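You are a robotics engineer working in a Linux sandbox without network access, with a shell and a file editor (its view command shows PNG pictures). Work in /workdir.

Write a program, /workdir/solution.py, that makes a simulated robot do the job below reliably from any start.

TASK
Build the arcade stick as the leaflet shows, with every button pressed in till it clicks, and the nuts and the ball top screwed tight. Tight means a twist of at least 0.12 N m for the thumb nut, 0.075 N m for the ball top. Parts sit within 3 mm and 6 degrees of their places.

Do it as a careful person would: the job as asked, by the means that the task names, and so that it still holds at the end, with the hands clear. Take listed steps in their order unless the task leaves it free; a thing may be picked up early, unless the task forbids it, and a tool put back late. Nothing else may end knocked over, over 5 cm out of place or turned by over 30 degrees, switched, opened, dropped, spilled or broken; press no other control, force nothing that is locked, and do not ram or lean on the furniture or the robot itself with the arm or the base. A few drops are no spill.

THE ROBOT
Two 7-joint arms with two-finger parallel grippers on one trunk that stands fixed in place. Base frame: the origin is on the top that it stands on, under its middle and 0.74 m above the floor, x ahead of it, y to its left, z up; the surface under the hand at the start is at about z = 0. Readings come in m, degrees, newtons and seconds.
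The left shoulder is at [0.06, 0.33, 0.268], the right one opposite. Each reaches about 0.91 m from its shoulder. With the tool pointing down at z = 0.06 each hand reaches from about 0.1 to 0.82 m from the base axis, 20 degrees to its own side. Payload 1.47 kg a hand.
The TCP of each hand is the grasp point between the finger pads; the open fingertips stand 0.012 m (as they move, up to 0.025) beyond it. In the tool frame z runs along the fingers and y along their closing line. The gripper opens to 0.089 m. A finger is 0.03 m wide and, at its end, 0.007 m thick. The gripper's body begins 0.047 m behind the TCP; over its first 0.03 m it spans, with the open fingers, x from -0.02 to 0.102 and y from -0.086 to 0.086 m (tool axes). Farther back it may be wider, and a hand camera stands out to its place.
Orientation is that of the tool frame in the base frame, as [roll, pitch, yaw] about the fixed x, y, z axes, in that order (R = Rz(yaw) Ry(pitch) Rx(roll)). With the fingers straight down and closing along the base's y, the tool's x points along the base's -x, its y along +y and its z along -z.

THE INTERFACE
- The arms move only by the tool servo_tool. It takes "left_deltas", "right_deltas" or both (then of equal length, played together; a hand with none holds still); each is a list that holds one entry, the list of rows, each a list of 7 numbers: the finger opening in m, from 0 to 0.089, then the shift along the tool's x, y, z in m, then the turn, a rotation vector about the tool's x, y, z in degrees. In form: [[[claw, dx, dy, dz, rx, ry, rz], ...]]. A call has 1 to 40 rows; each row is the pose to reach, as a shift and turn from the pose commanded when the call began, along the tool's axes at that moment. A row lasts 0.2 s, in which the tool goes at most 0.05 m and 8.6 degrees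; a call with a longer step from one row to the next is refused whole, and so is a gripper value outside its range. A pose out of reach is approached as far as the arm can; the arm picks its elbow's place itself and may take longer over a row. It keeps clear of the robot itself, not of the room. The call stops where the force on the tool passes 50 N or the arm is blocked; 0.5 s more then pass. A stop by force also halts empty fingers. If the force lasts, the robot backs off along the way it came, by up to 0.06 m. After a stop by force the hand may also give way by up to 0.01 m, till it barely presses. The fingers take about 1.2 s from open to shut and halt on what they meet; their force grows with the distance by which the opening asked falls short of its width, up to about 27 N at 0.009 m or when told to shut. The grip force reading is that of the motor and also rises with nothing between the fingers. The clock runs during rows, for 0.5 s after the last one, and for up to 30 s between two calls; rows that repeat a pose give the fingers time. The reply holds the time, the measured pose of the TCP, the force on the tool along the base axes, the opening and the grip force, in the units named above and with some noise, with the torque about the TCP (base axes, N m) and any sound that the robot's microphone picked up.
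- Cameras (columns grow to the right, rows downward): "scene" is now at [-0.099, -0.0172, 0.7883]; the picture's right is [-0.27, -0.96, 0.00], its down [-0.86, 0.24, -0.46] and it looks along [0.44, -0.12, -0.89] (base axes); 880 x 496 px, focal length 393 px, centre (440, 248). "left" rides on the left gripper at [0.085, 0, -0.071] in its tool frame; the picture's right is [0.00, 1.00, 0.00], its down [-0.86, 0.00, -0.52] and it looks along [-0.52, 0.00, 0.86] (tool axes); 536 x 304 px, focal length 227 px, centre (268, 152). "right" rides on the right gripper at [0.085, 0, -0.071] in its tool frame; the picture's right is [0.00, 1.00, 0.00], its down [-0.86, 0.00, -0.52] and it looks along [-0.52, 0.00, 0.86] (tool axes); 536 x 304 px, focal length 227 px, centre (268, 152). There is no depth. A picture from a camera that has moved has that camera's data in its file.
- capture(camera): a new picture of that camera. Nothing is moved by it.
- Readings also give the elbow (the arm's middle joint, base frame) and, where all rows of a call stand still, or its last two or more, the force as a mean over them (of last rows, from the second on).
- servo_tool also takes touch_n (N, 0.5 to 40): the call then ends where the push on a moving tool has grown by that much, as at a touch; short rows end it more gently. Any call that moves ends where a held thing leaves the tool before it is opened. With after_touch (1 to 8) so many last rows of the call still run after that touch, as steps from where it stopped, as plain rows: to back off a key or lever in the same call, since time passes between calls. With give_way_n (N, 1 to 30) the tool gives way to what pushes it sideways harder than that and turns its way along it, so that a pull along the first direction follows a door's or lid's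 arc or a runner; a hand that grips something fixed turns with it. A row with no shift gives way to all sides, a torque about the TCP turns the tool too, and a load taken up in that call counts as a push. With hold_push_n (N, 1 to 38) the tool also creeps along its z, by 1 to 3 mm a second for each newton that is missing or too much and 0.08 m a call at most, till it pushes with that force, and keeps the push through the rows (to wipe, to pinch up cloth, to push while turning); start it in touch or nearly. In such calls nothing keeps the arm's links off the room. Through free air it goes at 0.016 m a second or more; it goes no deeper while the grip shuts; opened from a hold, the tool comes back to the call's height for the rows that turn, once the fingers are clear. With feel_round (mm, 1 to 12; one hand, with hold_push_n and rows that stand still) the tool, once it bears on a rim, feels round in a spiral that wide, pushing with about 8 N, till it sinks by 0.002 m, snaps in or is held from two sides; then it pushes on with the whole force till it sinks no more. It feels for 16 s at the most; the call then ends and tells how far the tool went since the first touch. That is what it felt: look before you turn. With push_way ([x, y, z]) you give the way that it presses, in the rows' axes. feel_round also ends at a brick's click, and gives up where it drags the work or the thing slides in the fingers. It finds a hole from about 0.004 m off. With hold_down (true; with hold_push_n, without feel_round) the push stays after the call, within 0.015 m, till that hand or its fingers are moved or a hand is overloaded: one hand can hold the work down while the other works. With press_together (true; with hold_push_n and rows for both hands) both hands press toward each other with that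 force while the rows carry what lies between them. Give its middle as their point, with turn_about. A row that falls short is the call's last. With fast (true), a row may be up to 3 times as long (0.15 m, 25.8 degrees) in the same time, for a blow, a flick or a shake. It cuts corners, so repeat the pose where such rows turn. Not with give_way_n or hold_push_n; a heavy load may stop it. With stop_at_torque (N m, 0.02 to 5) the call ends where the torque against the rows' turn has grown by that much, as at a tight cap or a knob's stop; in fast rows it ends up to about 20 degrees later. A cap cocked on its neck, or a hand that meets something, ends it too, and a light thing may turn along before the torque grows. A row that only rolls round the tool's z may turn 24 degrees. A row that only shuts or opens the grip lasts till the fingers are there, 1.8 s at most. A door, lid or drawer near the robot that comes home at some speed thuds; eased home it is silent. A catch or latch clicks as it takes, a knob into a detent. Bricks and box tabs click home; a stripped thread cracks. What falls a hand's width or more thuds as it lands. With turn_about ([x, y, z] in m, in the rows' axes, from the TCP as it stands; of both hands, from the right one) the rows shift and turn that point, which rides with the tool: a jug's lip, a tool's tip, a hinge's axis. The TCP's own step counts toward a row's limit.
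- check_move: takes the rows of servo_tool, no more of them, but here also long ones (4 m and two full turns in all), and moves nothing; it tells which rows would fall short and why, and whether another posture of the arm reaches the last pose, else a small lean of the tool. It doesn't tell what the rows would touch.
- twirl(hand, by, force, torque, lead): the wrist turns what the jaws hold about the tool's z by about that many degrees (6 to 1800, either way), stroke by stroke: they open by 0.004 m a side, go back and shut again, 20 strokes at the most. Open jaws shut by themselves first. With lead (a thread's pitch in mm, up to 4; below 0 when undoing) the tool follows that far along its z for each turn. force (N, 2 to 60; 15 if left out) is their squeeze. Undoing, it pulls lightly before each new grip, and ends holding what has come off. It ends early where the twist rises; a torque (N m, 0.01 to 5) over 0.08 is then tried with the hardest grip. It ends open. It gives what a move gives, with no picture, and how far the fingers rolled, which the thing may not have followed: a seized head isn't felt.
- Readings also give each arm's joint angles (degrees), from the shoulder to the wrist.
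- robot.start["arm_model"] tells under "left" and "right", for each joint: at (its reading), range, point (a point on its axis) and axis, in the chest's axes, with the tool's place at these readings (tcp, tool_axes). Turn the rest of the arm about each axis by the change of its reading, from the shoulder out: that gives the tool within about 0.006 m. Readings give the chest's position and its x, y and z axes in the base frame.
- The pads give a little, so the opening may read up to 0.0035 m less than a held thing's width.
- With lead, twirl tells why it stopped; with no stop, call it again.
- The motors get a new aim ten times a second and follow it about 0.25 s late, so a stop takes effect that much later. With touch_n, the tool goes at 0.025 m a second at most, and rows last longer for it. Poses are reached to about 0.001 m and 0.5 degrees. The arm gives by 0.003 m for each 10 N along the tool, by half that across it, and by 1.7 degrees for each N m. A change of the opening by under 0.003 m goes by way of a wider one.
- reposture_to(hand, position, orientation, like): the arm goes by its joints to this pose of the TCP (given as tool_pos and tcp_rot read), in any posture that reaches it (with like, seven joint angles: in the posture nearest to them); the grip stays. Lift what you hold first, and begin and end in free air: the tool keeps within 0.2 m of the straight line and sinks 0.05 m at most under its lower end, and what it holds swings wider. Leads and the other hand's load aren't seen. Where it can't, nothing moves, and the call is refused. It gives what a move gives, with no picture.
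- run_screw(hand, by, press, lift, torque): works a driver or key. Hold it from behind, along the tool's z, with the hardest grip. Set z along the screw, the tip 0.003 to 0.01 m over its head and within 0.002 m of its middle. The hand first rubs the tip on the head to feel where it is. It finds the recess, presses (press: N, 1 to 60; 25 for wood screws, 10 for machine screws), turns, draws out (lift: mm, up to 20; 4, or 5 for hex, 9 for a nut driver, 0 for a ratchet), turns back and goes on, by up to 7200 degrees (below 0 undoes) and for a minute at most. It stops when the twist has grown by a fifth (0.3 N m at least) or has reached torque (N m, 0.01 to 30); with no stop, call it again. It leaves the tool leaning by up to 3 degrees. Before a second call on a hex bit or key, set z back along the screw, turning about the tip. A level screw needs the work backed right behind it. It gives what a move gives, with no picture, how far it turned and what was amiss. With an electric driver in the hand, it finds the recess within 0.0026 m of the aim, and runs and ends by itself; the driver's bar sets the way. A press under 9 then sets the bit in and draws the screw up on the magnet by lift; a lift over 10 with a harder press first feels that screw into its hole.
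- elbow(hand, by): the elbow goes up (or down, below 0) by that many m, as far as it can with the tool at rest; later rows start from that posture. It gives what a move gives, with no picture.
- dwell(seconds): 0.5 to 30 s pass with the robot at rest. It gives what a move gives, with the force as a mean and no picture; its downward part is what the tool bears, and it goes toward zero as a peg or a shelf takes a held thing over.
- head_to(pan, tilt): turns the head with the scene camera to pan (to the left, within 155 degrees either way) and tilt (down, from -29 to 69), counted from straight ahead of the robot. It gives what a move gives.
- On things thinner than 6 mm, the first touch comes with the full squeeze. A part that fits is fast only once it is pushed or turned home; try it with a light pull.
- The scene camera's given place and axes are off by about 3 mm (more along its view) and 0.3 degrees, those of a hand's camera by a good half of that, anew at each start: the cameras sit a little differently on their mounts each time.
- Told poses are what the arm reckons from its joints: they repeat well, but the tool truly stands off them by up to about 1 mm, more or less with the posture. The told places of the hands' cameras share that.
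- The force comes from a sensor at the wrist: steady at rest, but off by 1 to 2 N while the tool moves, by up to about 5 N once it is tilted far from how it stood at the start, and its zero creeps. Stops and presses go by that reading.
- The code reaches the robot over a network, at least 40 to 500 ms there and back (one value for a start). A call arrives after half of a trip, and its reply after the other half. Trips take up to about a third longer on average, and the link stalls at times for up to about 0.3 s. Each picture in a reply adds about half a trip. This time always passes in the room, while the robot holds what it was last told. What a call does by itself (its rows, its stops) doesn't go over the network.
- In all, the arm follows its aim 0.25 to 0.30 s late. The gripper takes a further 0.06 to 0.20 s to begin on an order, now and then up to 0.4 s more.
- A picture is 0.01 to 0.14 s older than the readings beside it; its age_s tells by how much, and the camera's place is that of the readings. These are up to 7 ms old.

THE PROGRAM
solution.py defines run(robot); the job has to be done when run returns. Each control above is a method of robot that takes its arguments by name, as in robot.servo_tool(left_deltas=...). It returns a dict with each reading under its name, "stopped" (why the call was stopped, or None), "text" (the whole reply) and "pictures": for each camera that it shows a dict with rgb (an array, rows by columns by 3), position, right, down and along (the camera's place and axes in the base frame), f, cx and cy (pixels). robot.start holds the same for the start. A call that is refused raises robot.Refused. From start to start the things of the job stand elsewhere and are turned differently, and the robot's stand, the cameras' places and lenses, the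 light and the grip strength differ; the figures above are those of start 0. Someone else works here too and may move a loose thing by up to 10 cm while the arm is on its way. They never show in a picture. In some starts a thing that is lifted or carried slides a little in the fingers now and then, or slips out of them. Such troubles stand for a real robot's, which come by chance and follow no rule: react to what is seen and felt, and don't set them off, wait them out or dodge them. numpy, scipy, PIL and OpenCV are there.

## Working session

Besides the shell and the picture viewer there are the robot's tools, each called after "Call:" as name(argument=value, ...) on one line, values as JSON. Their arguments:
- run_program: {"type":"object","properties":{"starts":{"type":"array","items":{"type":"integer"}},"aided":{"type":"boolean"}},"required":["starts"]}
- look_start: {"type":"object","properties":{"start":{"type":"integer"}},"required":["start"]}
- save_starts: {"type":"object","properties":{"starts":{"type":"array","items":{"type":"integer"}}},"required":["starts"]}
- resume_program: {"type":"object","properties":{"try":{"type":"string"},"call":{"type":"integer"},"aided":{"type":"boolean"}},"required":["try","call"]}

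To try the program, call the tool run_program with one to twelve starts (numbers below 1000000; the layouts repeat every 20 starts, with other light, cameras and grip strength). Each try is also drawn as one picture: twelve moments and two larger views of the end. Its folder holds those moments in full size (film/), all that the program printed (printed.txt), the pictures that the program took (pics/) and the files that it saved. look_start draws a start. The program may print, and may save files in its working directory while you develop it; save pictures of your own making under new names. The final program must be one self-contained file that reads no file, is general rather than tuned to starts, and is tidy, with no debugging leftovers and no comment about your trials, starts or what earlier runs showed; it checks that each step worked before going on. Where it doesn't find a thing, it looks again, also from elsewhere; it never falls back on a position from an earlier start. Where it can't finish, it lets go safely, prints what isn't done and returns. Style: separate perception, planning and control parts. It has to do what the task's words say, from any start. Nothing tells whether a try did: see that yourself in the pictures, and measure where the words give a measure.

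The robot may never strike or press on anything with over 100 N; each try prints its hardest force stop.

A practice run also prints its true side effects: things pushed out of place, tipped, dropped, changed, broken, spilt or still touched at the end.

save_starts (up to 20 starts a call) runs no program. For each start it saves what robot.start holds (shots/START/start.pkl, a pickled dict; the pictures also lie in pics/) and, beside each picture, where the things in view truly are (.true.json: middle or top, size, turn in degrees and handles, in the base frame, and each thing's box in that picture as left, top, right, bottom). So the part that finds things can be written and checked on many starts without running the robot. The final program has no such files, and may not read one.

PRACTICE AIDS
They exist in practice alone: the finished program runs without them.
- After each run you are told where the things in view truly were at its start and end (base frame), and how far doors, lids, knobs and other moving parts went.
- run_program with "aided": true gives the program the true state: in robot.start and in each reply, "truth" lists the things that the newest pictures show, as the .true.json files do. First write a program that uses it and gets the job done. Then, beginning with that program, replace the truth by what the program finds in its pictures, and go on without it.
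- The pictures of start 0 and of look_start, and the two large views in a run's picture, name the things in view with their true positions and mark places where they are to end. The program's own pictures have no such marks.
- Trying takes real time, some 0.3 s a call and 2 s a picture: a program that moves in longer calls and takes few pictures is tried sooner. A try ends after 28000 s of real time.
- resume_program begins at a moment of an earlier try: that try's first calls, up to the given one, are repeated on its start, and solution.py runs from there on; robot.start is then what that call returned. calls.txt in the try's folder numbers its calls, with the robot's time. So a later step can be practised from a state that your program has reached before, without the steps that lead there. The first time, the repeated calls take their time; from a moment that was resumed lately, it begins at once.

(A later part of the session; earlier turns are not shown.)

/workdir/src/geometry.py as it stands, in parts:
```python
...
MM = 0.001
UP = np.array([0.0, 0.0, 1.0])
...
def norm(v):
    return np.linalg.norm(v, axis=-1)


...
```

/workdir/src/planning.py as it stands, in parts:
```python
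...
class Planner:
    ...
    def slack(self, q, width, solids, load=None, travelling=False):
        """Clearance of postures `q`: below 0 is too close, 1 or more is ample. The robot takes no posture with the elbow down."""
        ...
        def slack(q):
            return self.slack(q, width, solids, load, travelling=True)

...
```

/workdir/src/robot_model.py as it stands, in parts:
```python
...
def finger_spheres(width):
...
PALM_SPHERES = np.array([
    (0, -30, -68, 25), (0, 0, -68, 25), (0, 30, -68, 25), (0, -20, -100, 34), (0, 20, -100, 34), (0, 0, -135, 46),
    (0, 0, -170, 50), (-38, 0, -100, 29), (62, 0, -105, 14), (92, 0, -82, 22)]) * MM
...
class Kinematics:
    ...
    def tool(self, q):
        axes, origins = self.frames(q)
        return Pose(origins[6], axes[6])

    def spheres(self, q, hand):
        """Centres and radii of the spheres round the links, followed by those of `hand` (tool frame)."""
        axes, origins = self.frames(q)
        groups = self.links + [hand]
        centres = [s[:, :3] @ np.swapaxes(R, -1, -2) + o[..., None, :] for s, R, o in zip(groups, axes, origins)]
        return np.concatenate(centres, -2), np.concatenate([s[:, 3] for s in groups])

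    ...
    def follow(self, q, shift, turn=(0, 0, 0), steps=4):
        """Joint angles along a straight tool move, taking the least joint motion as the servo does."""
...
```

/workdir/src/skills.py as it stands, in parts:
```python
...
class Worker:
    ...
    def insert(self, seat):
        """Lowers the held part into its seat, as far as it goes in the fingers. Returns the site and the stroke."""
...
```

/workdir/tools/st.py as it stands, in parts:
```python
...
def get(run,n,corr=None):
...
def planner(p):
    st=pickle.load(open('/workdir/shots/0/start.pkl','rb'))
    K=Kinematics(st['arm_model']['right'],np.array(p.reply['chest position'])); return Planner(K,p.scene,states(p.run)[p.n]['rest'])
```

```bash
cd /workdir && cat src/robot_model.py exp/drag.py exp/drops.py
```

```text
from geometry import *
# ============================================================================
# The robot's build
# ============================================================================

FULL_OPEN = 0.089
SHUT = 0.004
FINGER_HALF_WIDTH = 0.015
CAMERA_IN_TOOL = Pose([0.085, 0.0, -0.071], [[0, -0.8567, -0.5158], [1, 0, 0], [0, -0.5158, 0.8567]])


def fingertip(width):
    """How far the fingertips stand beyond the TCP at this opening."""
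    return np.sqrt(0.055 ** 2 - (width / 2 - 0.0095) ** 2) - 0.0305


def sphere_chain(a, b, radius):
    """Rows of x, y, z, radius (m) that fill a capsule given in mm."""
    a, b = np.array(a, float), np.array(b, float)
    steps = np.linspace(0, 1, int(np.ceil(norm(b - a) / radius)) + 1)[:, None]
    return np.c_[a + steps * (b - a), np.full(len(steps), radius)] * MM


def finger_spheres(width):
    half, tip = width / 2 / MM, fingertip(width) / MM
    rows = []
    for side in (1, -1):
        rows += [(x, side * (half + 3.3), tip - z, 3.6) for x in (-12, -4, 4, 12) for z in (3.6, 12)]
        rows += [(x, side * (half + 6), tip - z, 7) for x in (-7, 7) for z in (17, 31)]
        rows += [(0, side * (half + y), tip - z, 14) for y, z in ((8, 46), (22, 59), (34, 68))]
    return np.array(rows) * MM


PALM_SPHERES = np.array([
    (0, -30, -68, 25), (0, 0, -68, 25), (0, 30, -68, 25), (0, -20, -100, 34), (0, 20, -100, 34), (0, 0, -135, 46),
    (0, 0, -170, 50), (-38, 0, -100, 29), (62, 0, -105, 14), (92, 0, -82, 22)]) * MM

LINK_CAPSULES = [
    (0, (0, 0, -180), (0, 0, -20), 52), (0, (0, -10, 0), (0, 68, 0), 52),
    (1, (0, 70, 40), (0, 70, 115), 48), (1, (0, 20, 125), (0, 0, 190), 48),
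    (2, (0, 5, 235), (20, 10, 280), 47), (2, (52, 19, 293), (52, -20, 293), 52),
    (3, (0, -70, 0), (-5, -72, 8), 52), (3, (-35, -85, 40), (-80, -84, 85), 39), (3, (-80, -50, 98), (-80, 0, 100), 47),
    (3, (-79, 0, 140), (-78, 0, 180), 44),
    (4, (0, 0, -150), (0, -30, -112), 40), (4, (0, -56, -78), (0, -56, -40), 31), (4, (0, 0, 0), (0, -50, 0), 41),
    (5, (0, 19, 0), (-78, 2, -4), 41), (5, (-40, 0, 28), (-76, 0, 52), 40)]

HEAD_POLE = np.vstack([sphere_chain((0, 0, 10), (0, 0, 30), 62), sphere_chain((0, 0, 105), (58, 0, 105), 30),
                       sphere_chain((0, 0, 130), (-160, 0, 740), 28), sphere_chain((-125, 0, 830), (-125, 0, 831), 100)])


class Kinematics:
    """One arm: its frames for given joint angles, and its postures for a given tool pose."""

    UPPER = np.array([0.0525, 0.0, 0.293])
    FORE = np.array([-0.0775, 0.0, 0.3425])
    HAND = np.array([-0.076, 0.0, 0.247])

    def __init__(self, model, chest):
        self.shoulder = np.array(model['point'][0]) + chest
        odd = np.sign(model['axis'][0][2])
        self.sign = np.array([odd, 1, odd, 1, odd, 1, odd])
        self.low, self.high = np.array(model['range'], float).T
        chains = [(link, sphere_chain(a, b, r) * (1, odd, 1, 1)) for link, a, b, r in LINK_CAPSULES]
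        self.links = [np.vstack([c for link, c in chains if link == k]) for k in range(6)]
        self.link_of = np.concatenate([np.full(len(s), k) for k, s in enumerate(self.links)])
        self.foot_guard = np.r_[self.shoulder + (0.014, 0, -0.208), 0.049]

    def frames(self, q):
        """Axes and origins of the seven links; the last is the tool."""
        a = np.asarray(q, float) * self.sign
        axes = [rot_z(a[..., 0])]
        for j in range(1, 7):
            axes.append(axes[-1] @ (rot_y(a[..., j]) if j % 2 else rot_z(a[..., j] + (180 if j == 6 else 0))))
        shoulder = np.broadcast_to(self.shoulder, a.shape[:-1] + (3,))
        elbow = shoulder + axes[2] @ self.UPPER
        wrist = elbow + axes[3] @ self.FORE
        return axes, [shoulder, shoulder, shoulder, elbow, wrist, wrist, wrist + axes[5] @ self.HAND]

    def tool(self, q):
        axes, origins = self.frames(q)
        return Pose(origins[6], axes[6])

    def spheres(self, q, hand):
        """Centres and radii of the spheres round the links, followed by those of `hand` (tool frame)."""
        axes, origins = self.frames(q)
        groups = self.links + [hand]
        centres = [s[:, :3] @ np.swapaxes(R, -1, -2) + o[..., None, :] for s, R, o in zip(groups, axes, origins)]
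        return np.concatenate(centres, -2), np.concatenate([s[:, 3] for s in groups])

    def jacobian(self, q):
        axes, origins = self.frames(q)
        spin = np.stack([axes[j][..., 1 if j % 2 else 2] * self.sign[j] for j in range(7)], -2)
        lever = origins[6][..., None, :] - np.stack(origins, -2)
        return np.swapaxes(np.concatenate([np.cross(spin, lever), spin], -1), -1, -2)

    def follow(self, q, shift, turn=(0, 0, 0), steps=4):
        """Joint angles along a straight tool move, taking the least joint motion as the servo does."""
        twist = np.concatenate(np.broadcast_arrays(shift, np.radians(turn)), -1)[..., None] / steps

        def advance(at):
            J = self.jacobian(at)
            Jt = np.swapaxes(J, -1, -2)
            return np.degrees(Jt @ np.linalg.inv(J @ Jt + 1e-7 * np.eye(6)) @ twist)[..., 0]

        path = [np.array(q, float)]
        for _ in range(steps):
            path.append(path[-1] + advance(path[-1] + advance(path[-1]) / 2))
        return np.stack(path)

    def elbow_swing(self, q):
        """By how many degrees the elbow is swung out of its highest place, round the line from the shoulder to the wrist."""
        origins = self.frames(q)[1]
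        span = origins[4] - origins[0]
        cosine = np.sum(unit(np.cross(span, origins[3] - origins[0])) * unit(np.cross(span, UP)), -1)
        return np.degrees(np.arccos(np.clip(cosine, -1, 1)))

    def limit_gap(self, q):
        return np.minimum(q - self.low, self.high - q)

    def postures(self, pose, step=4.0):
        """Joint angles, sampled along the arm's free motion, that put the tool at `pose`."""
        psi = np.radians(np.arange(0, 360, step))[:, None]
        z = pose.R[:, 2]
        x6 = np.cos(psi) * pose.R[:, 0] + np.sin(psi) * pose.R[:, 1]
        span = pose.p - self.HAND[2] * z - self.HAND[0] * x6 - self.shoulder
        upper, fore = norm(self.UPPER), norm(self.FORE)
        with np.errstate(invalid='ignore'):
            bend = np.arccos((norm(span) ** 2 - upper ** 2 - fore ** 2) / (2 * upper * fore))
            q4 = np.degrees(bend + np.arctan2(*self.UPPER[::2]) - np.arctan2(*self.FORE[::2]))
            local = self.UPPER @ rot_y(q4) + self.FORE
            along, across = span @ z, np.sum(span * x6, 1)
            spread = np.arccos(local[:, 2] / np.hypot(along, across))
        found = []
        for side in (1, -1):
            t = (np.arctan2(across, along) + side * spread)[:, None]
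            z4 = np.cos(t) * z + np.sin(t) * x6
            x4 = unit(span - local[:, 2:] * z4) * np.sign(local[:, :1])
            y4, y6 = np.cross(z4, x4), np.cross(z, x6)
            R3 = np.stack([x4, y4, z4], -1) @ rot_y(-q4)
            q5 = np.arctan2(-np.sum(y6 * x4, 1), np.sum(y6 * y4, 1))
            for lean in (1, -1):
                q1 = np.arctan2(lean * R3[:, 1, 2], lean * R3[:, 0, 2])
                q2 = lean * np.arccos(np.clip(R3[:, 2, 2], -1, 1))
                q3 = np.arctan2(lean * R3[:, 2, 1], -lean * R3[:, 2, 0])
                found.append(np.degrees(np.stack([q1, q2, q3, np.radians(q4), q5, -t[:, 0], -psi[:, 0] - np.pi], 1)))
        q = np.concatenate(found)
        q = q[np.isfinite(q).all(1)] * self.sign
        q[:, [0, 2, 4, 5, 6]] = wrap(q[:, [0, 2, 4, 5, 6]])
        return q[(self.limit_gap(q) > 0).all(1)]


TIME_CAP=500
def run(robot):
    job=Job(robot); job.park_idle_arm(); job.persist(job.survey); w=job.worker; sc=job.scene
    for attempt in range(4):
        part=min(sc.of_kind(TEAL),key=lambda x:x.pose.p[0]); log('STEP',part.pose.p/MM,part.merit)
        reached=w.approach(part,manners(part,3)) or w.approach(part,makeshifts(sc,part))
        if not reached: return print('no way')
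        if w.take(part,*reached):
            w.set_down(); return print('taken',attempt)
        if w.lost_at is not None: job.seek_lost(TEAL)
TIME_CAP=2100; Job.PATIENCE=300.
def run(robot):
    job=Job(robot); job.park_idle_arm(); job.persist(job.survey); w=job.worker; arm=job.arm; sc=job.scene
    rng=np.random.default_rng(int(abs(sc.case.p[1]+sc.loose[3].pose.p[0])*10000)+SEED); armed=[None]; original=Worker.rise_to; travel=Worker.travel
    def let_go(self,top):
        kind=self.load.kind; shut=arm.opening; a=rng.uniform(0,6.28); lean=rng.uniform(0,5 if kind is PANEL else 14)
        arm.move(Pose(top.p,rot_vec(lean*np.array([np.cos(a),np.sin(a),0]))@top.R))
        arm.move(arm.aim.raised(.012),step=.004,opening=arm.width+.006); arm.grip(shut); arm.move(top.raised(.012))
        log('DROPPED',kind.name,armed[0],top.p/MM,round(lean)); armed[0]=None
        self.check(None)
    def rise_to(self,height,way_up=UP):
        if armed[0]=='lift' and self.load is not None:
            top=arm.aim.shifted(rng.uniform(.45,1)*(height-arm.aim.p[2])*way_up); arm.move(top,step=.025); let_go(self,top)
        return original(self,height,way_up)
    def travel2(self,site,route):
        if armed[0]=='travel' and self.load is not None:
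            for q in route[:-1]: self.go_by_joints(q)
            self.go_by_joints(arm.q+(route[-1]-arm.q)*rng.uniform(.2,1)); let_go(self,arm.aim)
        return travel(self,site,route)
    Worker.rise_to=rise_to; Worker.travel=travel2; Worker.screw=lambda self,kind,pose,stroke:(self.release(.009))
    for k,(kind,spot) in enumerate(STEPS):
        log('STEP',kind.name,spot,job.link.calls,job.link.reply['time']); armed[0]=rng.choice(['lift','travel']) if k in DROP else None
        seat=seat_at(kind,spot)
        if kind in THREADS: seat=entry_to(kind,seat); HANDLING[kind].seat=HANDLING[kind].enters
        try: job.persist(job.mount,kind,seat)
        except (Trouble,robot.Refused) as e:
            log('GAVE UP',kind.name,e); print('gave up',kind.name,e)
            if kind is PANEL: return
            if w.load: w.release(.01)
            w.rise_to(.17); w.lost_at=None
            sc.mounted.append((kind,seat))
SEED=0; DROP=[0,1,2,3,6,7,11,13,16,17,18]
```

```bash
cd /workdir && ls runs | tail -15; for r in runs/044*; do echo == $r; sed -n '/STEP/,$p' $r/log.txt | cut -c1-260 | tail -32; done; cat tools/st.py; head -c 1500 runs/044_start19/calls.txt
```

```text
040_start123
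040_start124
040_start125
040_start126
040_start127
041_start19
041_start59
041_start79
042_start19
042_start59
043_start2
043_start5
044_start19
044_start59
044_start79
== runs/044_start19
 no grasp teal button [  82.82 -411.86    0.  ]
 approach teal button [  82.82 -411.86    0.  ] leaning 55 12.3 0.004 0.0 0.0 [0.06 0.   0.  ]
  picture 42 101.5 [ 149.7 -413.6  147.6] [ 100.   46. -108.  157.    9.   91. -117.]
   seen [  83.18 -411.35    0.  ] 0.0 0.9 TRUE [82, -412, 14] yaw 135.0 tilt 0 z [0.0, 0.029]
   dragged [ 60.07  -0.2  -20.08] [-0.4 -0.2  0.5] [  68.   38.  -70.  156.   17.   68. -109.]
SEEK teal button [ 143.03 -410.84] 46
  picture 50 125.2 [ 214.8 -369.8  169.5] [ 135.   33. -128.  152.    0.   89.  143.]
   strays teal button [(93, -408, 18, 94, 0.72, 1.0), (105, -408, 0, 0, 0.49, 1.0)]
  picture 53 129.6 [ 228.7 -416.4   76.4] [ 143.   21. -128.  167.  -21.   59.  145.]
  picture 57 135.2 [ 193.5 -330.8   87.6] [ 105.   58. -114.  164.   44.   93.  154.]
   identify teal button [  93.74 -407.74   15.32] axis [1.   0.01 0.02] 89.0 0.57 1.0
    TRUE [106, -409, 16] yaw 98.0 tilt 84 z [-0.009, 0.04]
STEP [  93.74 -407.74   15.32] 2.0
 no grasp teal button [  93.74 -407.74   15.32]
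 approach teal button [  93.74 -407.74   15.32] leaning 55 9.0 0.004 0.0 0.0 [0.06 0.   0.  ]
  picture 62 162.7 [ 162.2 -412.7  146.9] [  98.   42. -106.  154.    8.   91. -124.]
   fallen seen [-0.72  0.64  0.  ] 0.72 1.0
   seen [  93.02 -407.1    15.32] -2.3 2.0 TRUE [106, -409, 16] yaw 98.0 tilt 84 z [-0.009, 0.04]
   dragged [ 60.15  -0.5  -10.47] [-0.6 -0.1  0.4] [  66.   36.  -70.  153.   15.   71. -116.]
SEEK teal button [ 153.2  -407.04] 66
  picture 71 186.5 [ 184.6 -389.4  185.1] [ 145.   55. -147.  162.    3.   90.  130.]
   strays teal button [(110, -408, 26, 131, 0.68, 1.0)]
  picture 74 190.9 [ 242.2 -416.4   76.2] [ 136.   19. -123.  164.  -22.   59.  144.]
  picture 77 195.2 [ 206.4 -331.2   87.4] [ 102.   56. -111.  162.   45.   92.  154.]
   identify teal button [ 110.   -408.35   27.42] axis [ 0.76  0.07 -0.65] 130.4 0.56 1.0
    TRUE [121, -408, 19] yaw 70.0 tilt 131 z [-0.008, 0.046]
STEP [ 110.   -408.35   27.42] 2.0
 approach teal button [ 110.   -408.35   27.42] leaning 53 42.0 0.0328 0.007 0.0 [0. 0. 0.]
  picture 81 201.4 [ 187.  -402.4  122.8] [  93.   30. -101.  151.    7.   86.  147.]
   fallen seen [-0.23  0.53  0.  ] 0.63 1.0
   seen [ 109.77 -407.82   27.42] -1.1 2.0 TRUE [121, -408, 19] yaw 70.0 tilt 131 z [-0.008, 0.046]
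     # 83 servo_tool 206.5 ["right hand out of reach, approached as far as the arm can: row 8 (row 8: the arm would meet the robot's body; short by 0.003 m and 0.0 degrees)"] [-0.4 -0.1  0.3]
== runs/044_start59
 no grasp teal button [  82.6  -411.75    0.  ]
 approach teal button [  82.6  -411.75    0.  ] leaning 55 12.4 0.004 0.0 0.0 [0.06 0.   0.  ]
  picture 42 92.0 [ 149.5 -413.1  147.4] [ 102.   43. -109.  157.    8.   90. -114.]
   seen [  83.07 -411.48    0.  ] 0.0 0.92 TRUE [83, -412, 14] yaw 135.0 tilt 0 z [0.0, 0.029]
   dragged [ 60.1   -0.13 -19.98] [ 0.   0.2 -0.4] [  66.   35.  -69.  156.   14.   67. -106.]
SEEK teal button [ 142.73 -411.44] 46
  picture 50 114.3 [ 214.7 -370.5  169.3] [ 136.   33. -128.  152.   -0.   89.  143.]
   strays teal button [(94, -408, 16, 92, 0.74, 1.0)]
  picture 53 118.1 [ 229.8 -415.7   74.2] [ 141.   21. -126.  167.  -20.   58.  144.]
  picture 57 122.9 [ 194.3 -330.    85.6] [ 106.   56. -114.  164.   44.   91.  155.]
   identify teal button [  94.94 -407.99   15.03] axis [1.   0.06 0.  ] 89.7 0.62 1.0
    TRUE [108, -408, 16] yaw 100.0 tilt 84 z [-0.009, 0.04]
STEP [  94.94 -407.99   15.03] 2.0
 no grasp teal button [  94.94 -407.99   15.03]
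 approach teal button [  94.94 -407.99   15.03] leaning 55 8.6 0.004 0.0 0.0 [0.06 0.   0.  ]
  picture 62 149.9 [ 163.9 -412.2  146.2] [  98.   42. -106.  154.    8.   91. -124.]
   fallen seen [-0.26  0.7   0.  ] 0.71 1.0
   seen [  94.68 -407.29   15.03] -2.5 2.0 TRUE [108, -408, 16] yaw 100.0 tilt 84 z [-0.009, 0.04]
   dragged [60.1   0.05 -4.56] [-0.3  0.1 -0.2] [  67.   36.  -72.  153.   14.   72. -116.]
SEEK teal button [ 154.59 -407.05] 66
  picture 71 172.2 [ 185.8 -389.5  185.3] [ 145.   54. -147.  162.    3.   89.  130.]
   strays teal button [(111, -407, 27, 131, 0.65, 1.0)]
  picture 74 176.2 [ 243.9 -415.5   75.7] [ 136.   19. -122.  164.  -22.   59.  145.]
  picture 77 180.1 [ 208.5 -330.1   87. ] [ 102.   57. -111.  162.   45.   92.  154.]
   identify teal button [ 111.45 -406.98   27.4 ] axis [ 0.75  0.07 -0.66] 131.4 0.57 1.0
    TRUE [123, -407, 19] yaw 71.0 tilt 131 z [-0.008, 0.045]
STEP [ 111.45 -406.98   27.4 ] 2.0
 approach teal button [ 111.45 -406.98   27.4 ] leaning 53 42.3 0.0328 0.007 0.0 [0. 0. 0.]
  picture 81 185.8 [ 188.2 -400.7  122.9] [  93.   32. -101.  151.    8.   87.  147.]
   fallen seen [-0.29  0.01  0.  ] 0.7 1.0
   seen [ 111.15 -406.97   27.4 ] -0.2 2.0 TRUE [123, -407, 19] yaw 71.0 tilt 131 z [-0.008, 0.045]
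     # 83 servo_tool 190.6 ["right hand out of reach, approached as far as the arm can: row 9 (row 9: the arm would meet the robot's body; short by 0.006 m and 0.0 degrees)"] [-0.3  0.4  0.3]
== runs/044_start79
    TRUE [108, -409, 16] yaw 99.0 tilt 84 z [-0.009, 0.04]
STEP [  96.49 -407.9    14.97] 2.0
 no grasp teal button [  96.49 -407.9    14.97]
 approach teal button [  96.49 -407.9    14.97] leaning 55 8.4 0.004 0.0 0.0 [0.06 0.   0.  ]
  picture 63 158.5 [ 165.  -412.6  146. ] [  98.   42. -106.  154.    8.   90. -124.]
   fallen seen [-0.78  0.53  0.  ] 0.76 1.0
   seen [  95.71 -407.38   14.97] -2.8 2.0 TRUE [108, -409, 16] yaw 99.0 tilt 84 z [-0.009, 0.04]
   dragged [59.84  0.01 -9.84] [ 0.  -0.1 -0.3] [  65.   37.  -70.  152.   15.   72. -117.]
SEEK teal button [ 155.69 -407.67] 67
  picture 72 182.4 [ 186.8 -389.5  185. ] [ 145.   54. -147.  162.    3.   89.  130.]
   strays teal button [(141, -405, 36, 176, 0.48, 1.0), (140, -406, 0, 0, 0.47, 1.0)]
  picture 75 186.7 [ 193.  -375.1  110.4] [ 129.   33. -117.  160.    5.   78.  144.]
   identify teal button [ 141.61 -405.42    2.68] axis [-0.09 -0.01  1.  ] 5.0 0.58 1.0
    TRUE [137, -407, 14] yaw 60.0 tilt 180 z [0.0, 0.029]
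STEP [ 141.61 -405.42    0.  ] 2.0
 approach teal button [ 141.61 -405.42    0.  ] leaning 35 5.5 0.0328 0.008 0.0 [0. 0. 0.]
  picture 79 194.2 [ 186.5 -393.   128.4] [ 129.   43. -133.  163.   10.   80.  139.]
   fallen seen [-0.98  0.68  0.  ] 0.39 1.0
   seen [ 140.63 -404.74    0.  ] 0.0 2.0 TRUE [137, -407, 14] yaw 60.0 tilt 180 z [0.0, 0.029]
   grip 0.0292 [ 0.08  0.29 -0.2 ]
SEEK teal button [ 140.61 -404.45] 84
  picture 88 209.7 [ 212.3 -363.3  169.3] [ 136.   34. -127.  152.    2.   90.  143.]
   strays teal button [(141, -403, 0, 6, 0.59, 1.0), (140, -404, 0, 0, 0.52, 1.0)]
  picture 91 213.7 [ 192.5 -373.9  103.2] [ 128.   32. -115.  160.    6.   77.  144.]
   identify teal button [ 139.26 -403.78   32.57] axis [-0.01 -0.   -1.  ] 179.6 0.56 1.0
    TRUE [137, -405, 14] yaw 60.0 tilt 180 z [0.0, 0.029]
STEP [ 139.26 -403.78   32.57] 2.0
 approach teal button [ 139.26 -403.78   32.57] leaning 53 32.3 0.0328 0.014 0.0 [0. 0. 0.]
  picture 95 222.0 [ 199.3 -403.8  128.4] [ 85.  35. -97. 147.  11.  90. 144.]
   fallen seen [ 0.4  -0.57  0.  ] 0.63 1.0
   seen [ 139.66 -404.35   32.57] 0.0 2.0 TRUE [137, -405, 14] yaw 60.0 tilt 180 z [0.0, 0.029]
     # 97 servo_tool 227.9 ["right hand out of reach, approached as far as the arm can: row 11 (row 11: the arm would meet the robot's body; short by 0.003 m and 0.0 degrees)"] [0.1 0.1 0.4]
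import sys,os; sys.path.insert(0,'/workdir/tools'); sys.path.insert(0,'/workdir/src'); os.chdir('/tmp')
from vis import draw,save,loadpic,glob,time
from job import *
import pickle,functools
np.set_printoptions(precision=2,suppress=True,linewidth=190)
KN={k.name:k for k in LOOSE_KINDS+[PANEL,CASE]}
@functools.lru_cache(None)
def states(run):
    out={}
    with open(glob.glob(f'/workdir/runs/{run}')[0]+'/states.pkl','rb') as f:
        while True:
            try: n,s=pickle.load(f); out[n]=s
            except EOFError: return out
def get(run,n,corr=None):
    S=states(run); s=S[n]; r=s['reply']
    files=sorted(glob.glob(f'/workdir/runs/{run}/pics/*_right.png'),key=lambda f:int(os.path.basename(f).split('_')[0]))
    files=files[len(files)-len(S):]; f=files[sorted(S).index(n)]
    tool=Pose(r['right_tool_pos'],Rotation.from_euler('xyz',r['right_tcp_rot'],degrees=True).as_matrix())
    p=Picture(loadpic(f),S[max(S)]['correction'] if corr is None else corr,np.vstack([s['rest'],s['spheres']]),[tool(x) for x in finger_pieces(r['right_width'])])
    sc=Scene(Room(*s['room'])); sc.case=s['case'] and Pose(*s['case']); sc.mounted=[(KN[k],Pose(x)) for k,x in s['mounted']]
    sc.loose=[Part(KN[a[0]],Pose(a[1],a[2]),*a[3:]) for a in s['loose']]; sc.homes={KN[k]:Pose(a,b) for k,a,b in s.get('homes',[])}; sc.upset={KN[k] for k in s.get('upset',[])}; p.truth=s.get('truth') or r.get('truth')
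    p.scene,p.tool,p.reply,p.file,p.n,p.run=sc,tool,r,f,n,run; p.load=s['load'] and Load(KN[s['load'][0]],Pose(*s['load'][1:]),tool)
    return p
def planner(p):
    st=pickle.load(open('/workdir/shots/0/start.pkl','rb'))
    K=Kinematics(st['arm_model']['right'],np.array(p.reply['chest position'])); return Planner(K,p.scene,states(p.run)[p.n]['rest'])
1 3.5 s reposture_to
2 5.7 s servo_tool
3 7.8 s reposture_to
4 9.0 s dwell
5 9.2 s capture
6 11.2 s reposture_to
7 13.8 s reposture_to
8 15.0 s dwell
9 15.2 s capture
10 18.5 s reposture_to
11 20.5 s reposture_to
12 21.7 s dwell
13 21.9 s capture
14 23.8 s reposture_to
15 25.0 s dwell
16 25.2 s capture
17 28.6 s reposture_to
18 29.9 s dwell
19 30.1 s capture
20 37.9 s reposture_to
21 39.1 s dwell
22 39.3 s capture
23 42.2 s reposture_to
24 43.4 s dwell
25 43.6 s capture
26 48.0 s reposture_to
27 50.3 s servo_tool
28 51.5 s dwell
29 51.7 s capture
30 54.1 s servo_tool
31 55.3 s dwell
32 55.5 s capture
33 57.8 s servo_tool
34 59.0 s dwell
35 59.2 s capture
36 61.6 s servo_tool
37 93.7 s servo_tool
38 95.9 s reposture_to
39 98.4 s reposture_to
40 100.3 s reposture_to
41 101.5 s dwell
42 101.8 s capture
43 105.4 s servo_tool
44 107.2 s servo_tool
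45 113.9 s servo_tool
46 115.8 s servo_tool
47 121.9 s reposture_to
48 124.0 s servo_tool
49 125.2 s dwell
50 125.5 s capture
51 128.4 s reposture_to
52 129.6 s dwell
53 130.1 s capture
54 132.7 s reposture_to
55 134.0 s reposture_to
56 135.2 s dwell
57 135.4 s capture
58 154.3 s servo_tool
59 157.5 s reposture_to
60 161.5 s reposture_to
61 162.7 s dwell
62 162.9 s capture
63 165.9 s servo_tool
64 167.7 s servo_tool
65 174.4 s servo_tool
66 176.2 s servo_tool
67 180.0 s reposture_to
68 183.2 s reposture_to
69 185.3 s servo_tool
70 186.5 s dwell
71 186.7 s capture
72 189.7 s reposture_to
73 190.9 s dwell
74 191.1 s capture
75 194.0 s repo
```

```bash
cd /workdir && cat src/scene.py
```

```text
from finders import *
# ============================================================================
# Perception: what is known of the scene
# ============================================================================

CASE_FLOOR = 0.008
PANEL_LEVEL = CASE.height + PANEL.height
STUD_TOP = 0.063
KIT_BORDER = 0.35
ARM_FOOT = Solid(np.array([0.06, -0.33]), 0.009, 0.063)


@dataclass(eq=False)
class Part:
    """A loose part; `merit` tells how sure the find is, and `grain` is the size of a pixel in the picture that showed it.

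    A `fallen` one was fitted from several sides, and may lie any way and at any height.
    """
    kind: Kind
    pose: Pose
    merit: float
    grain: float
    fallen: bool = False

    @property
    def standing(self):
        return self.pose.tilt < 0.1

    @property
    def turn_shows(self):
        """Whether a turn about the vertical changes how the part looks and is to be taken."""
        return bool(self.kind.symmetry) or self.kind is not BALL and abs(self.pose.R[2, 2]) < 0.95

    def solids(self):
        if self.standing:
            return solids_of(self.kind, self.pose)
        points = corners(self.kind, self.pose)
        centre, size, yaw = cv2.minAreaRect(points[:, :2].astype(np.float32))
        return [Solid(np.array(centre), points[:, 2].max(), 0.005, np.array(size) / 2 - 0.005, yaw)]


def solid_of(kind, pose):
    return Solid(pose.p, pose.p[2] + kind.height, kind.radius, kind.half, pose.yaw)


def solids_of(kind, pose):
    if kind in BUTTONS:
        return [Solid(pose.p, pose.p[2] + 0.024, kind.radius), Solid(pose.p, pose.p[2] + kind.height, kind.radius - 0.004)]
    return [solid_of(kind, pose)] + [Solid(pose.p, pose.p[2] + 0.083, 0.005)] * (kind is LEVER)


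def stand_under(kind, pose):
    """The wooden stand that the panel or the washer lies on."""
    if kind is WASHER:
        return [Solid(pose.p, 0.014, 0.014)]
    rails = [Solid(pose((u, 0, 0)), 0.012, 0.002, (0.004, 0.05), pose.yaw) for u in (-0.062, 0.062)]
    return rails + [Solid(pose.p, 0.004, 0.0, (0.062, 0.008), pose.yaw)]


class Scene:
    """The room, the case with what is mounted in it (kind and pose in the case's frame), and the loose parts.

    `homes` are the poses in which parts were taken from their stands. Of the `upset` kinds, a part has been out of hand,
    so a new find need not stand upright. `decoys` are patches of colour (kind and place) that turned out to be no part.
    `shaft_shift` is how far the lever's shaft stands off its place, in the case's axes.
    """

    def __init__(self, room):
        self.room = room
        self.case = None
        self.mounted = []
        self.loose = []
        self.homes = {}
        self.upset = set()
        self.decoys = []
        self.shaft_shift = np.zeros(3)

    def missing(self, kind):
        return kind.count - sum(other is kind for other, _ in self.mounted)

    @property
    def closed(self):
        return not self.missing(PANEL)

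    @property
    def case_top(self):
        return self.case(PANEL_PRINT[0] + CASE.height * UP)

    def solids(self, without=None):
        """Everything on the table that the hand has to keep clear of."""
        if self.case is None:
            return [Solid(np.zeros(2), 0.09, half=(1, 1))]
        on_kit = without is not None and without.fallen and self.foreign(without.pose.p)
        solids = [Solid(np.array([0, self.case.p[1] + KIT_BORDER + 0.52]), 0.065 * (not on_kit), half=(1, 0.5)), ARM_FOOT]
        if not self.closed:
            for u, v, half in ((106, 0, (4, 75)), (-106, 0, (4, 75)), (0, 71, (110, 4)), (0, -71, (110, 4))):
                solids.append(Solid(self.case((u * MM, v * MM, 0)), CASE.height, 0, np.array(half) * MM, self.case.yaw))
        solids += [Solid(self.case(np.r_[stud * MM, 0]), STUD_TOP, 0.003) for stud in STUDS]
        solids += [solid for kind, pose in self.homes.items() for solid in stand_under(kind, pose)]
        solids += [solid for kind, seat in self.mounted for solid in solids_of(kind, self.case @ seat)]
        solids += [solid for part in self.loose if part is not without for solid in part.solids()]
        if without is not None and without.fallen:
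            foot = corners(without.kind, without.pose)[:, 2].min()
            solids = [solid for solid in solids if solid.top > foot + 0.004 or solid.plan_distance(without.pose.p) > 0]
        return solids

    def floor_at(self, points):
        """The height of the table, or of the case's floor or the panel, at these places."""
        return (solid_of(CASE, self.case).plan_distance(points) < 0) * (PANEL_LEVEL if self.closed else CASE_FLOOR)

    def likely(self, points):
        """How likely a loose part stands at these places: not at all in fixed things, less so among the neighbouring kit."""
        ground = points * (1, 1, 0)
        free = (self.room.distance(ground) > 0.003) & (norm(ground - (0.015, 0, 0)) > 0.075)
        for solid in [solid_of(CASE, self.case), ARM_FOOT] + [part.solids()[0] for part in self.of_kind(PANEL)]:
            free &= solid.plan_distance(points) > 0.003
        return free * np.where(self.foreign(points), 0.6, 1.0)

    def foreign(self, points):
        return points[..., 1] > self.case.p[1] + KIT_BORDER

    def behind_case(self, point, eye):
        """Whether the case hides the table under this point from `eye`."""
        depth = solid_of(CASE, self.case).distance(np.linspace(point * (1, 1, 0), eye, 60))
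        return bool(depth[0] > 0 > depth.min())

    def in_plain_view(self, picture, part):
        corners = part.pose(np.vstack(part.kind.shape.pieces)[::5])
        ray = np.linspace(part.pose.raised(0.7 * part.kind.height).p, picture.eye, 40)
        blockers = self.solids(without=part) + [solid_of(CASE, self.case)]
        return picture.sees(corners).mean() > 0.85 and all(solid.distance(ray).min() > 0.002 for solid in blockers)

    def update(self, picture, held=None):
        """Brings the loose parts up to date with what the picture shows."""
        if held is not PANEL and PANEL not in self.upset:
            self._update_panel(picture)
        fallen = [corners(part.kind, part.pose) for part in self.loose if part.fallen]
        picture = picture.without([self.case_top, *fallen])
        found = [Part(kind, fit.pose, merit(kind, fit) * fit.seen ** 0.3 - 0.3 * self.foreign(fit.pose.p), picture.pixel_size(fit.pose.p))
                 for kind, fit in find_parts(picture, [kind for kind in LOOSE_KINDS if self.missing(kind)], self.likely)]
        found = [new for new in found if new.kind not in self.upset
                 or any(norm(new.pose.p - part.pose.p) < 0.012 for part in self.of_kind(new.kind) if not part.fallen)]
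        for part in [part for part in self.loose if part.kind is not PANEL and not part.fallen]:
            rivals = [new for new in found if overlap(new.kind, new.pose, part.kind, part.pose)]
            grain = picture.pixel_size(part.pose.p)
            if rivals:
                moved = rivals[0].kind is part.kind and norm(rivals[0].pose.p - part.pose.p) > 0.008 and rivals[0].merit > 0.85
                keep = self._worth(part) > max(map(self._worth, rivals)) and not (moved and grain < 1.5 * part.grain)
                found = [new for new in found if not (keep and new in rivals)]
            else:
                doubted = grain < 0.75 * part.grain or colour_share(picture, part.kind.shape, part.pose, part.kind.colours) < 0.04
                keep = not (doubted and self.in_plain_view(picture, part))
            if not keep:
                self.loose.remove(part)
        self.loose += found
        for kind in LOOSE_KINDS:
            ranked, wanted = self.of_kind(kind), self.missing(kind) - (held is kind)
            for spare in ranked[wanted:]:
                if spare.merit <= 0.8 or any(norm(spare.pose.p - part.pose.p) < 0.03 for part in ranked[:wanted]):
                    self.loose.remove(spare)

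    def confirm(self, picture, part):
        """Takes in a close picture of a part; returns the part as it shows there, or None if it has gone."""
        kind = part.kind
        self.update(picture)
        if part.fallen:
            return self._confirm_fallen(picture, part)
        there = [other for other in self.loose if overlap(other.kind, other.pose, kind, part.pose)]
        same = [other for other in there if other.kind is kind and norm(other.pose.p - part.pose.p) < 0.012]
        if there and not same:
            return None
        fit = refine([picture], kind.shape, (same or [part])[0].pose, SLIDE_AND_TURN if kind.symmetry else SLIDE, (5, 2.5, 1.5, 1.5))
        self.loose = [other for other in self.loose if other not in same]
        if merit(kind, fit) < (0.5 if same else 0.8):
            return None
        self.loose.append(Part(kind, fit.pose, merit(kind, fit), picture.pixel_size(fit.pose.p)))
        return self.loose[-1]

    def _confirm_fallen(self, picture, part):
        self.loose.remove(part)
        fit = refine([picture], ALL_ROUND[part.kind], part.pose, SLIDE_AND_TURN if part.turn_shows else SLIDE, (4, 2.5, 1.5, 1.5))
        log('   fallen seen', (fit.pose.p - part.pose.p) / MM, round(fit.quality, 2), round(fit.seen, 2))  # DEV
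        if fit.quality < 0.35:
            return None
        part.pose = fit.pose
        self.loose.append(part)
        return part

    def lacking(self, kind):
        """Whether fewer parts of this kind have been found than are still to be mounted."""
        return len(self.of_kind(kind)) < self.missing(kind)

    def past_known(self, picture, kind):
        """The picture without the parts that are accounted for, to seek one of this kind in."""
        known = [corners(part.kind, part.pose) for part in self.loose if part.merit > 0.8 and part.kind is not PANEL or part.kind is kind]
        mounted = [piece for other in self.mounted if PANEL not in (kind, other[0]) for piece in self.showing(*other)]
        return picture.without(known + mounted)

    def strays(self, picture, kind, near=None):
        """The places where the picture seems to show a further part of this kind, in any stance; the likeliest first.

        A part that was lost `near` some place has most likely stayed close to it.
        """
        def prior(points):
            return 1.0 if near is None else 1 / (1 + (norm((points - near)[..., :2]) / 0.15) ** 2)

        picture = self.past_known(picture, kind)
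        fits = [fit for _, fit in find_parts(picture, [kind] * (kind is not PANEL), lambda points: self.likely(points) * prior(points))]
        middle = 0.025 if kind in (PANEL, LEVER) else min(kind.height / 2, 0.015)
        inner = float(self.floor_at(self.case.p))
        for floor, level in [(0.0, middle), (inner, inner + middle)] + [(inner, STUD_TOP)] * (kind is PANEL):
            view = picture.without([self.case_top] if self.closed and not floor else [])
            colour, cells = colour_from_above([view], level, kind.colours), table_grid(level)
            colour *= (self.floor_at(cells) == floor) * (self.room.distance(cells) > 0.005) * (ARM_FOOT.plan_distance(cells) > 0)
            answer = cv2.filter2D(colour, -1, colour_filter(kind))
            places = peaks(answer * (answer > 0.08) * prior(cells), 0, 0.03, 3 if kind.symmetry else 5)
            fits += [fit_fallen([view], kind, place + level * UP, floor) for place in places]
        fits = [fit for fit in fits if fit.quality > (0.55 if kind is WASHER else 0.35) and self.room.distance(fit.pose(patch_of(kind))) > 0
                and colour_share(picture, ALL_ROUND[kind], fit.pose, kind.colours) > least_colour(kind)]
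        fits.sort(key=lambda fit: -fit.quality * fit.seen ** 0.5 * prior(fit.pose.p))
        log('   strays', kind.name, [(*(f.pose.p / MM).round().astype(int).tolist(), round(f.pose.tilt), round(float(f.quality), 2), round(f.seen, 2)) for f in fits[:4]])  # DEV
        return [fit.pose(patch_of(kind)) for fit in fits]

    def is_decoy(self, kind, place):
        return any(other is kind and norm(decoy[:2] - place[:2]) < 0.012 for other, decoy in self.decoys)

    def identify(self, pictures, kind, place):
        """Takes in close pictures of a stray patch; returns whether it is a part of this kind."""
        pictures, floor = [self.past_known(picture, kind) for picture in pictures], float(self.floor_at(place))
        fit = fit_fallen(pictures, kind, place, floor) if pictures else Fit(Pose(), 0.0, 0.0)
        log('   identify', kind.name, fit.pose.p / MM, 'axis', fit.pose.R[:, 2], round(fit.pose.tilt, 1), round(fit.quality, 2), round(fit.seen, 2))  # DEV
        vivid = kind in VIVID and all(colour_share(picture, ALL_ROUND[kind], fit.pose, kind.colours) > 0.6 for picture in pictures)
        if fit.quality < (0.33 if vivid else 0.46) or fit.seen < 0.4:
            self.decoys.append((kind, place))
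            return False
        pose = fit.pose
        if pose.tilt < (3 if kind is PANEL else 12):
            pose = upright(pose.p, pose.yaw)
            pose = pose.raised(floor - pose.p[2]) if pose.p[2] < floor + 0.003 else pose
        self.loose = [part for part in self.loose if part.merit > 0.8 or norm(part.pose.p[:2] - place[:2]) > 0.025]
        self.loose.append(Part(kind, pose, 2.0, 0.001, fallen=True))
        return True

    @staticmethod
    def _worth(part):
        return part.merit - 0.3 * np.log2(part.grain)

    def _update_panel(self, picture):
        for part in self.candidates(PANEL):
            fit = refine([picture], PANEL.shape, part.pose, SLIDE_AND_TURN, (4, 2.5, 1.5))
            if fit.seen > 0.45 and fit.quality < 0.3:
                self.loose.remove(part)
            elif fit.seen > 0.45:
                part.pose = fit.pose
        if not self.closed and not self.candidates(PANEL):
            self.add_panel(find_panel([picture]))

    def add_panel(self, fit):
        if fit is not None:
            self.loose = [part for part in self.loose if part.kind is not PANEL] + [Part(PANEL, fit.pose, fit.quality, 0.001)]

    def take(self, part):
        """Notes that a part has been lifted; its stand stays."""
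        self.loose = [other for other in self.loose if other is not part]
        if part.kind in STAND_HEIGHT and part.pose.p[2] > 0.005 and not part.fallen:
            self.homes[part.kind] = part.pose

    def of_kind(self, kind):
        return sorted((part for part in self.loose if part.kind is kind), key=lambda part: -part.merit)

    def candidates(self, kind):
        """The loose parts that may be of this kind, the likeliest first; from afar, the ball looks like an orange button."""
        alike = [part for part in self.loose if {part.kind, kind} == {ORANGE, BALL} and part.grain > 0.001]
        return self.of_kind(kind) + sorted(alike, key=lambda part: part.merit)

    def track_case(self, picture):
        """Fits the case, or the panel on it, to the picture; returns whether that worked."""
        hidden = [piece for kind, seat in self.mounted if kind is not PANEL for piece in self.showing(kind, seat)]
        picture = picture.without(hidden)
        shape = PANEL.shape.placed(Pose(CASE.height * UP)) if self.closed else CASE.shape
        fit = refine([picture], shape, self.case, SLIDE_AND_TURN, (3.5, 2.5, 1.5, 1.5), count=400, trust=6)
        log('   case', fit.pose.p[:2] / MM, round(fit.pose.yaw, 2), round(fit.quality, 2), round(fit.seen, 2))  # DEV
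        if fit.quality < 0.35 or fit.seen < 0.12:
            return False
        self.case = fit.pose
        return True

    def track_shaft(self, picture):
        """Measures where the shaft with its sleeve stands; the lever unit has some play in its brackets."""
        place = self.case @ Pose(np.r_[LEVER_AT * MM, 0])
        fit = refine([picture], SLEEVED_SHAFT, search([picture], SLEEVED_SHAFT, place, 0.003, 0.0005), SLIDE, (1.5, 1.5))
        log('   shaft', (fit.pose.p - place.p) / MM, round(fit.quality, 2))  # DEV
        if fit.quality > 0.38:
            self.shaft_shift = place.inverse()(fit.pose.p)

    def refind_case(self, picture):
        """Looks for the case anywhere in the picture; returns whether it is there."""
        fit = find_panel([picture], CASE.height) if self.closed else find_case([picture])
        if fit is not None:
            self.case = upright(fit.pose.p * (1, 1, 0), fit.pose.yaw)
        return fit is not None

    def locate(self, picture, kind, seat):
        """Where the picture shows a part of this kind, if that is about at `seat`; else None."""
        if kind is PANEL:
            return self._locate_panel(picture, seat)
        shape = Shape(self.showing(kind, seat), kind.shape.contrast)
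        picture = picture.without([piece for other in self.mounted if other[0] is SLEEVE and kind is WASHER for piece in self.showing(*other)])
        fit = refine([picture], shape, Pose(), SLIDE, (4, 2.5, 1.5))
        coloured = colour_share(picture, shape, fit.pose, kind.colours)
        log('   sits', kind.name, fit.pose.p[:2] / MM, round(fit.quality, 2), round(fit.seen, 2), 'colour', round(coloured, 2))  # DEV
        play = 0.004 if kind in (SLEEVE, WASHER, BALL) else 0.0028
        if fit.quality > 0.4 and norm(fit.pose.p) < play and (kind not in (TEAL, ORANGE) or coloured > 0.3):
            return fit.pose @ self.case @ seat
        return None

    def _locate_panel(self, picture, seat):
        """The panel lies this low over the case only with the studs in its holes, so it also tells where the case stands."""
        start = search([picture], PANEL.shape, self.case @ seat, 0.008, 0.001, count=200)
        fit = refine([picture], PANEL.shape, start, SLIDE_AND_TURN, (4, 2.5, 1.5), count=400)
        log('   sits panel', (fit.pose.p - (self.case @ seat).p) / MM, round(fit.quality, 2), round(fit.seen, 2))  # DEV
        if fit.quality < 0.58:
            return None
        self.case = fit.pose @ seat.inverse()
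        return fit.pose

    def showing(self, kind, seat):
        """The pieces of a mounted part that are not under the panel."""
        floor = PANEL_LEVEL if self.closed else 0.0
        pieces = [piece for piece in kind.shape.placed(self.case @ seat).pieces if piece[:, 2].max() > floor]
        return [np.maximum(piece, (-np.inf, -np.inf, floor)) for piece in pieces]
```

```bash
cd /workdir && grep -h "out of reach" runs/0{3,4}*/log.txt | cut -c1-220 | sort | uniq | head -30; cat > /tmp/g.py <<'EOF'
import sys; sys.path.insert(0,'/workdir/tools')
from st import *
for run,n,short in (('044_start19',81,3),('044_start59',81,6),('044_start79',95,3),('044_start19',42,0),('044_start19',62,0),('044_start79',79,0)):
    p=get(run,n); P=planner(p); K=P.kin; q=np.array(p.reply['right_joint angles']); tool=p.tool
    up=UP-tool.R[:,2]; up/=up[2]
    q2=K.follow(q,-(0.095-short*MM)*up,steps=10)[-1]
    hand=np.vstack([PALM_SPHERES,finger_spheres(p.reply['right_width'])])
    c,r=K.spheres(q2,hand); link=np.r_[K.link_of,np.full(len(hand),6)]
    g=norm(c-K.foot_guard[:3])-r-K.foot_guard[3]
    print(run,n,q2.round(),'slack',P.slack(q2,p.reply['right_width'],[]))
    for k in np.argsort(g)[:8]:
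        if link[k]>0: print('   guard',link[k],k,(c[k]/MM).round(),r[k]/MM,round(g[k]/MM,1))
    a=link<=1; b=link>=4
    G=norm(c[a][:,None]-c[b][None])-r[a][:,None]-r[b][None]
    i,j=np.unravel_index(G.argmin(),G.shape); print('   own',link[a][i],(c[a][i]/MM).round(),link[b][j],(c[b][j]/MM).round(),round(G.min()/MM,1))
EOF
python3 /tmp/g.py
```

```text
     # 44 servo_tool 103.6 ["right hand out of reach, approached as far as the arm can: row 3 (row 3: the arm would meet the robot's body; short by 0.004 m and 0.0 degrees)"] [-0.4 -0.1  0.5]
     # 44 servo_tool 96.2 ["right hand out of reach, approached as far as the arm can: row 3 (row 3: the arm would meet the robot's body; short by 0.006 m and 0.0 degrees)"] [ 0.   0.2 -0.4]
     # 83 servo_tool 190.6 ["right hand out of reach, approached as far as the arm can: row 9 (row 9: the arm would meet the robot's body; short by 0.006 m and 0.0 degrees)"] [-0.3  0.4  0.3]
     # 83 servo_tool 206.5 ["right hand out of reach, approached as far as the arm can: row 8 (row 8: the arm would meet the robot's body; short by 0.003 m and 0.0 degrees)"] [-0.4 -0.1  0.3]
     # 942 servo_tool 1621.6 ['right hand out of reach, approached as far as the arm can: row 4 (row 4: the arm would meet the other arm; short by 0.005 m and 0.0 degrees)'] [ 0.  -0.8  0.8]
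     # 943 servo_tool 1622.4 ['right hand out of reach, approached as far as the arm can: row 1 (row 1: the arm would meet the other arm; short by 0.004 m and 0.0 degrees)'] [-0.5 -0.5  1.1]
     # 944 servo_tool 1623.3 ['right hand out of reach, approached as far as the arm can: row 1 (row 1: the arm would meet the other arm; short by 0.005 m and 0.0 degrees)'] [-0.4 -0.7  1. ]
     # 945 servo_tool 1624.1 ['right hand out of reach, approached as far as the arm can: row 1 (row 1: the arm would meet the other arm; short by 0.005 m and 0.0 degrees)'] [-0.4 -0.7  1.1]
     # 946 servo_tool 1625.0 ['right hand out of reach, approached as far as the arm can: row 1 (row 1: the arm would meet the other arm; short by 0.017 m and 0.0 degrees)'] [-0.4 -0.6  1.1]
     # 97 servo_tool 227.9 ["right hand out of reach, approached as far as the arm can: row 11 (row 11: the arm would meet the robot's body; short by 0.003 m and 0.0 degrees)"] [0.1 0.1 0.4]
TROUBLE the arm was stopped: the place is out of reach 942
TROUBLE the arm was stopped: the place is out of reach 943
TROUBLE the arm was stopped: the place is out of reach 944
TROUBLE the arm was stopped: the place is out of reach 945
044_start19 81 [ 70.  28. -73. 161.  13.  65. 149.] slack 0.1249384731054306
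   guard 6 60 [ 116. -385.   29.] 3.6 23.5
   guard 6 64 [ 129. -381.   33.] 7.0 24.3
   guard 6 61 [ 122. -385.   34.] 3.6 25.1
   guard 6 58 [ 121. -385.   22.] 3.6 28.7
   guard 6 65 [ 140. -380.   41.] 7.0 29.5
   own 0 [  60. -330.   88.] 6 [ 116. -385.   29.] 43.0
044_start59 81 [ 72.  29. -75. 160.  14.  66. 148.] slack 0.08016793429851532
   guard 6 60 [ 119. -384.   32.] 3.6 23.0
   guard 6 64 [ 132. -380.   36.] 7.0 24.5
   guard 6 61 [ 126. -383.   37.] 3.6 25.1
   guard 6 58 [ 124. -383.   25.] 3.6 28.2
   guard 6 59 [ 130. -383.   30.] 3.6 30.2
   own 0 [  60. -330.   88.] 6 [ 119. -384.   32.] 42.1
044_start79 95 [ 69.  35. -74. 157.  19.  70. 144.] slack 0.290649950504303
   guard 6 60 [ 131. -377.   34.] 3.6 25.5
   guard 6 61 [ 138. -377.   39.] 3.6 29.1
   guard 6 64 [ 145. -374.   38.] 7.0 30.0
   guard 6 58 [ 136. -377.   28.] 3.6 31.3
   guard 6 59 [ 142. -377.   33.] 3.6 34.6
   own 0 [  60. -330.   88.] 6 [ 131. -377.   34.] 44.9
044_start19 42 [  87.   37.  -87.  168.   16.   68. -111.] slack 0.5610845685005188
   guard 6 53 [ 172. -323.   74.] 22.0 28.7
   guard 6 79 [  91. -413.   53.] 7.0 28.7
   guard 6 76 [  88. -409.   46.] 3.6 29.2
   guard 6 80 [ 102. -411.   61.] 7.0 29.8
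   guard 6 75 [  82. -410.   42.] 3.6 30.2
   own 0 [  60. -330.   88.] 6 [ 115. -406.  106.] 29.6
044_start19 62 [  83.   35.  -85.  165.   15.   68. -119.] slack 0.7470495104789734
   guard 6 75 [  94. -409.   42.] 3.6 31.0
   guard 6 76 [ 101. -408.   47.] 3.6 31.1
   guard 6 79 [ 103. -412.   53.] 7.0 31.7
   guard 6 80 [ 115. -411.   61.] 7.0 34.4
   guard 6 60 [  99. -410.   35.] 3.6 35.4
   own 0 [  60. -330.   88.] 6 [ 103. -412.   53.] 40.5
044_start79 79 [ 121.   26. -121.  173.   11.   55.  147.] slack 0.7874773144721985
   guard 6 64 [ 142. -378.   32.] 7.0 31.4
   guard 6 68 [ 168. -342.   70.] 14.0 32.6
   guard 6 67 [ 167. -355.   63.] 14.0 32.8
   guard 6 61 [ 136. -382.   31.] 3.6 33.3
   guard 6 60 [ 131. -383.   24.] 3.6 33.4
   own 0 [  60. -330.  168.] 6 [ 130. -408.  153.] 32.2
```

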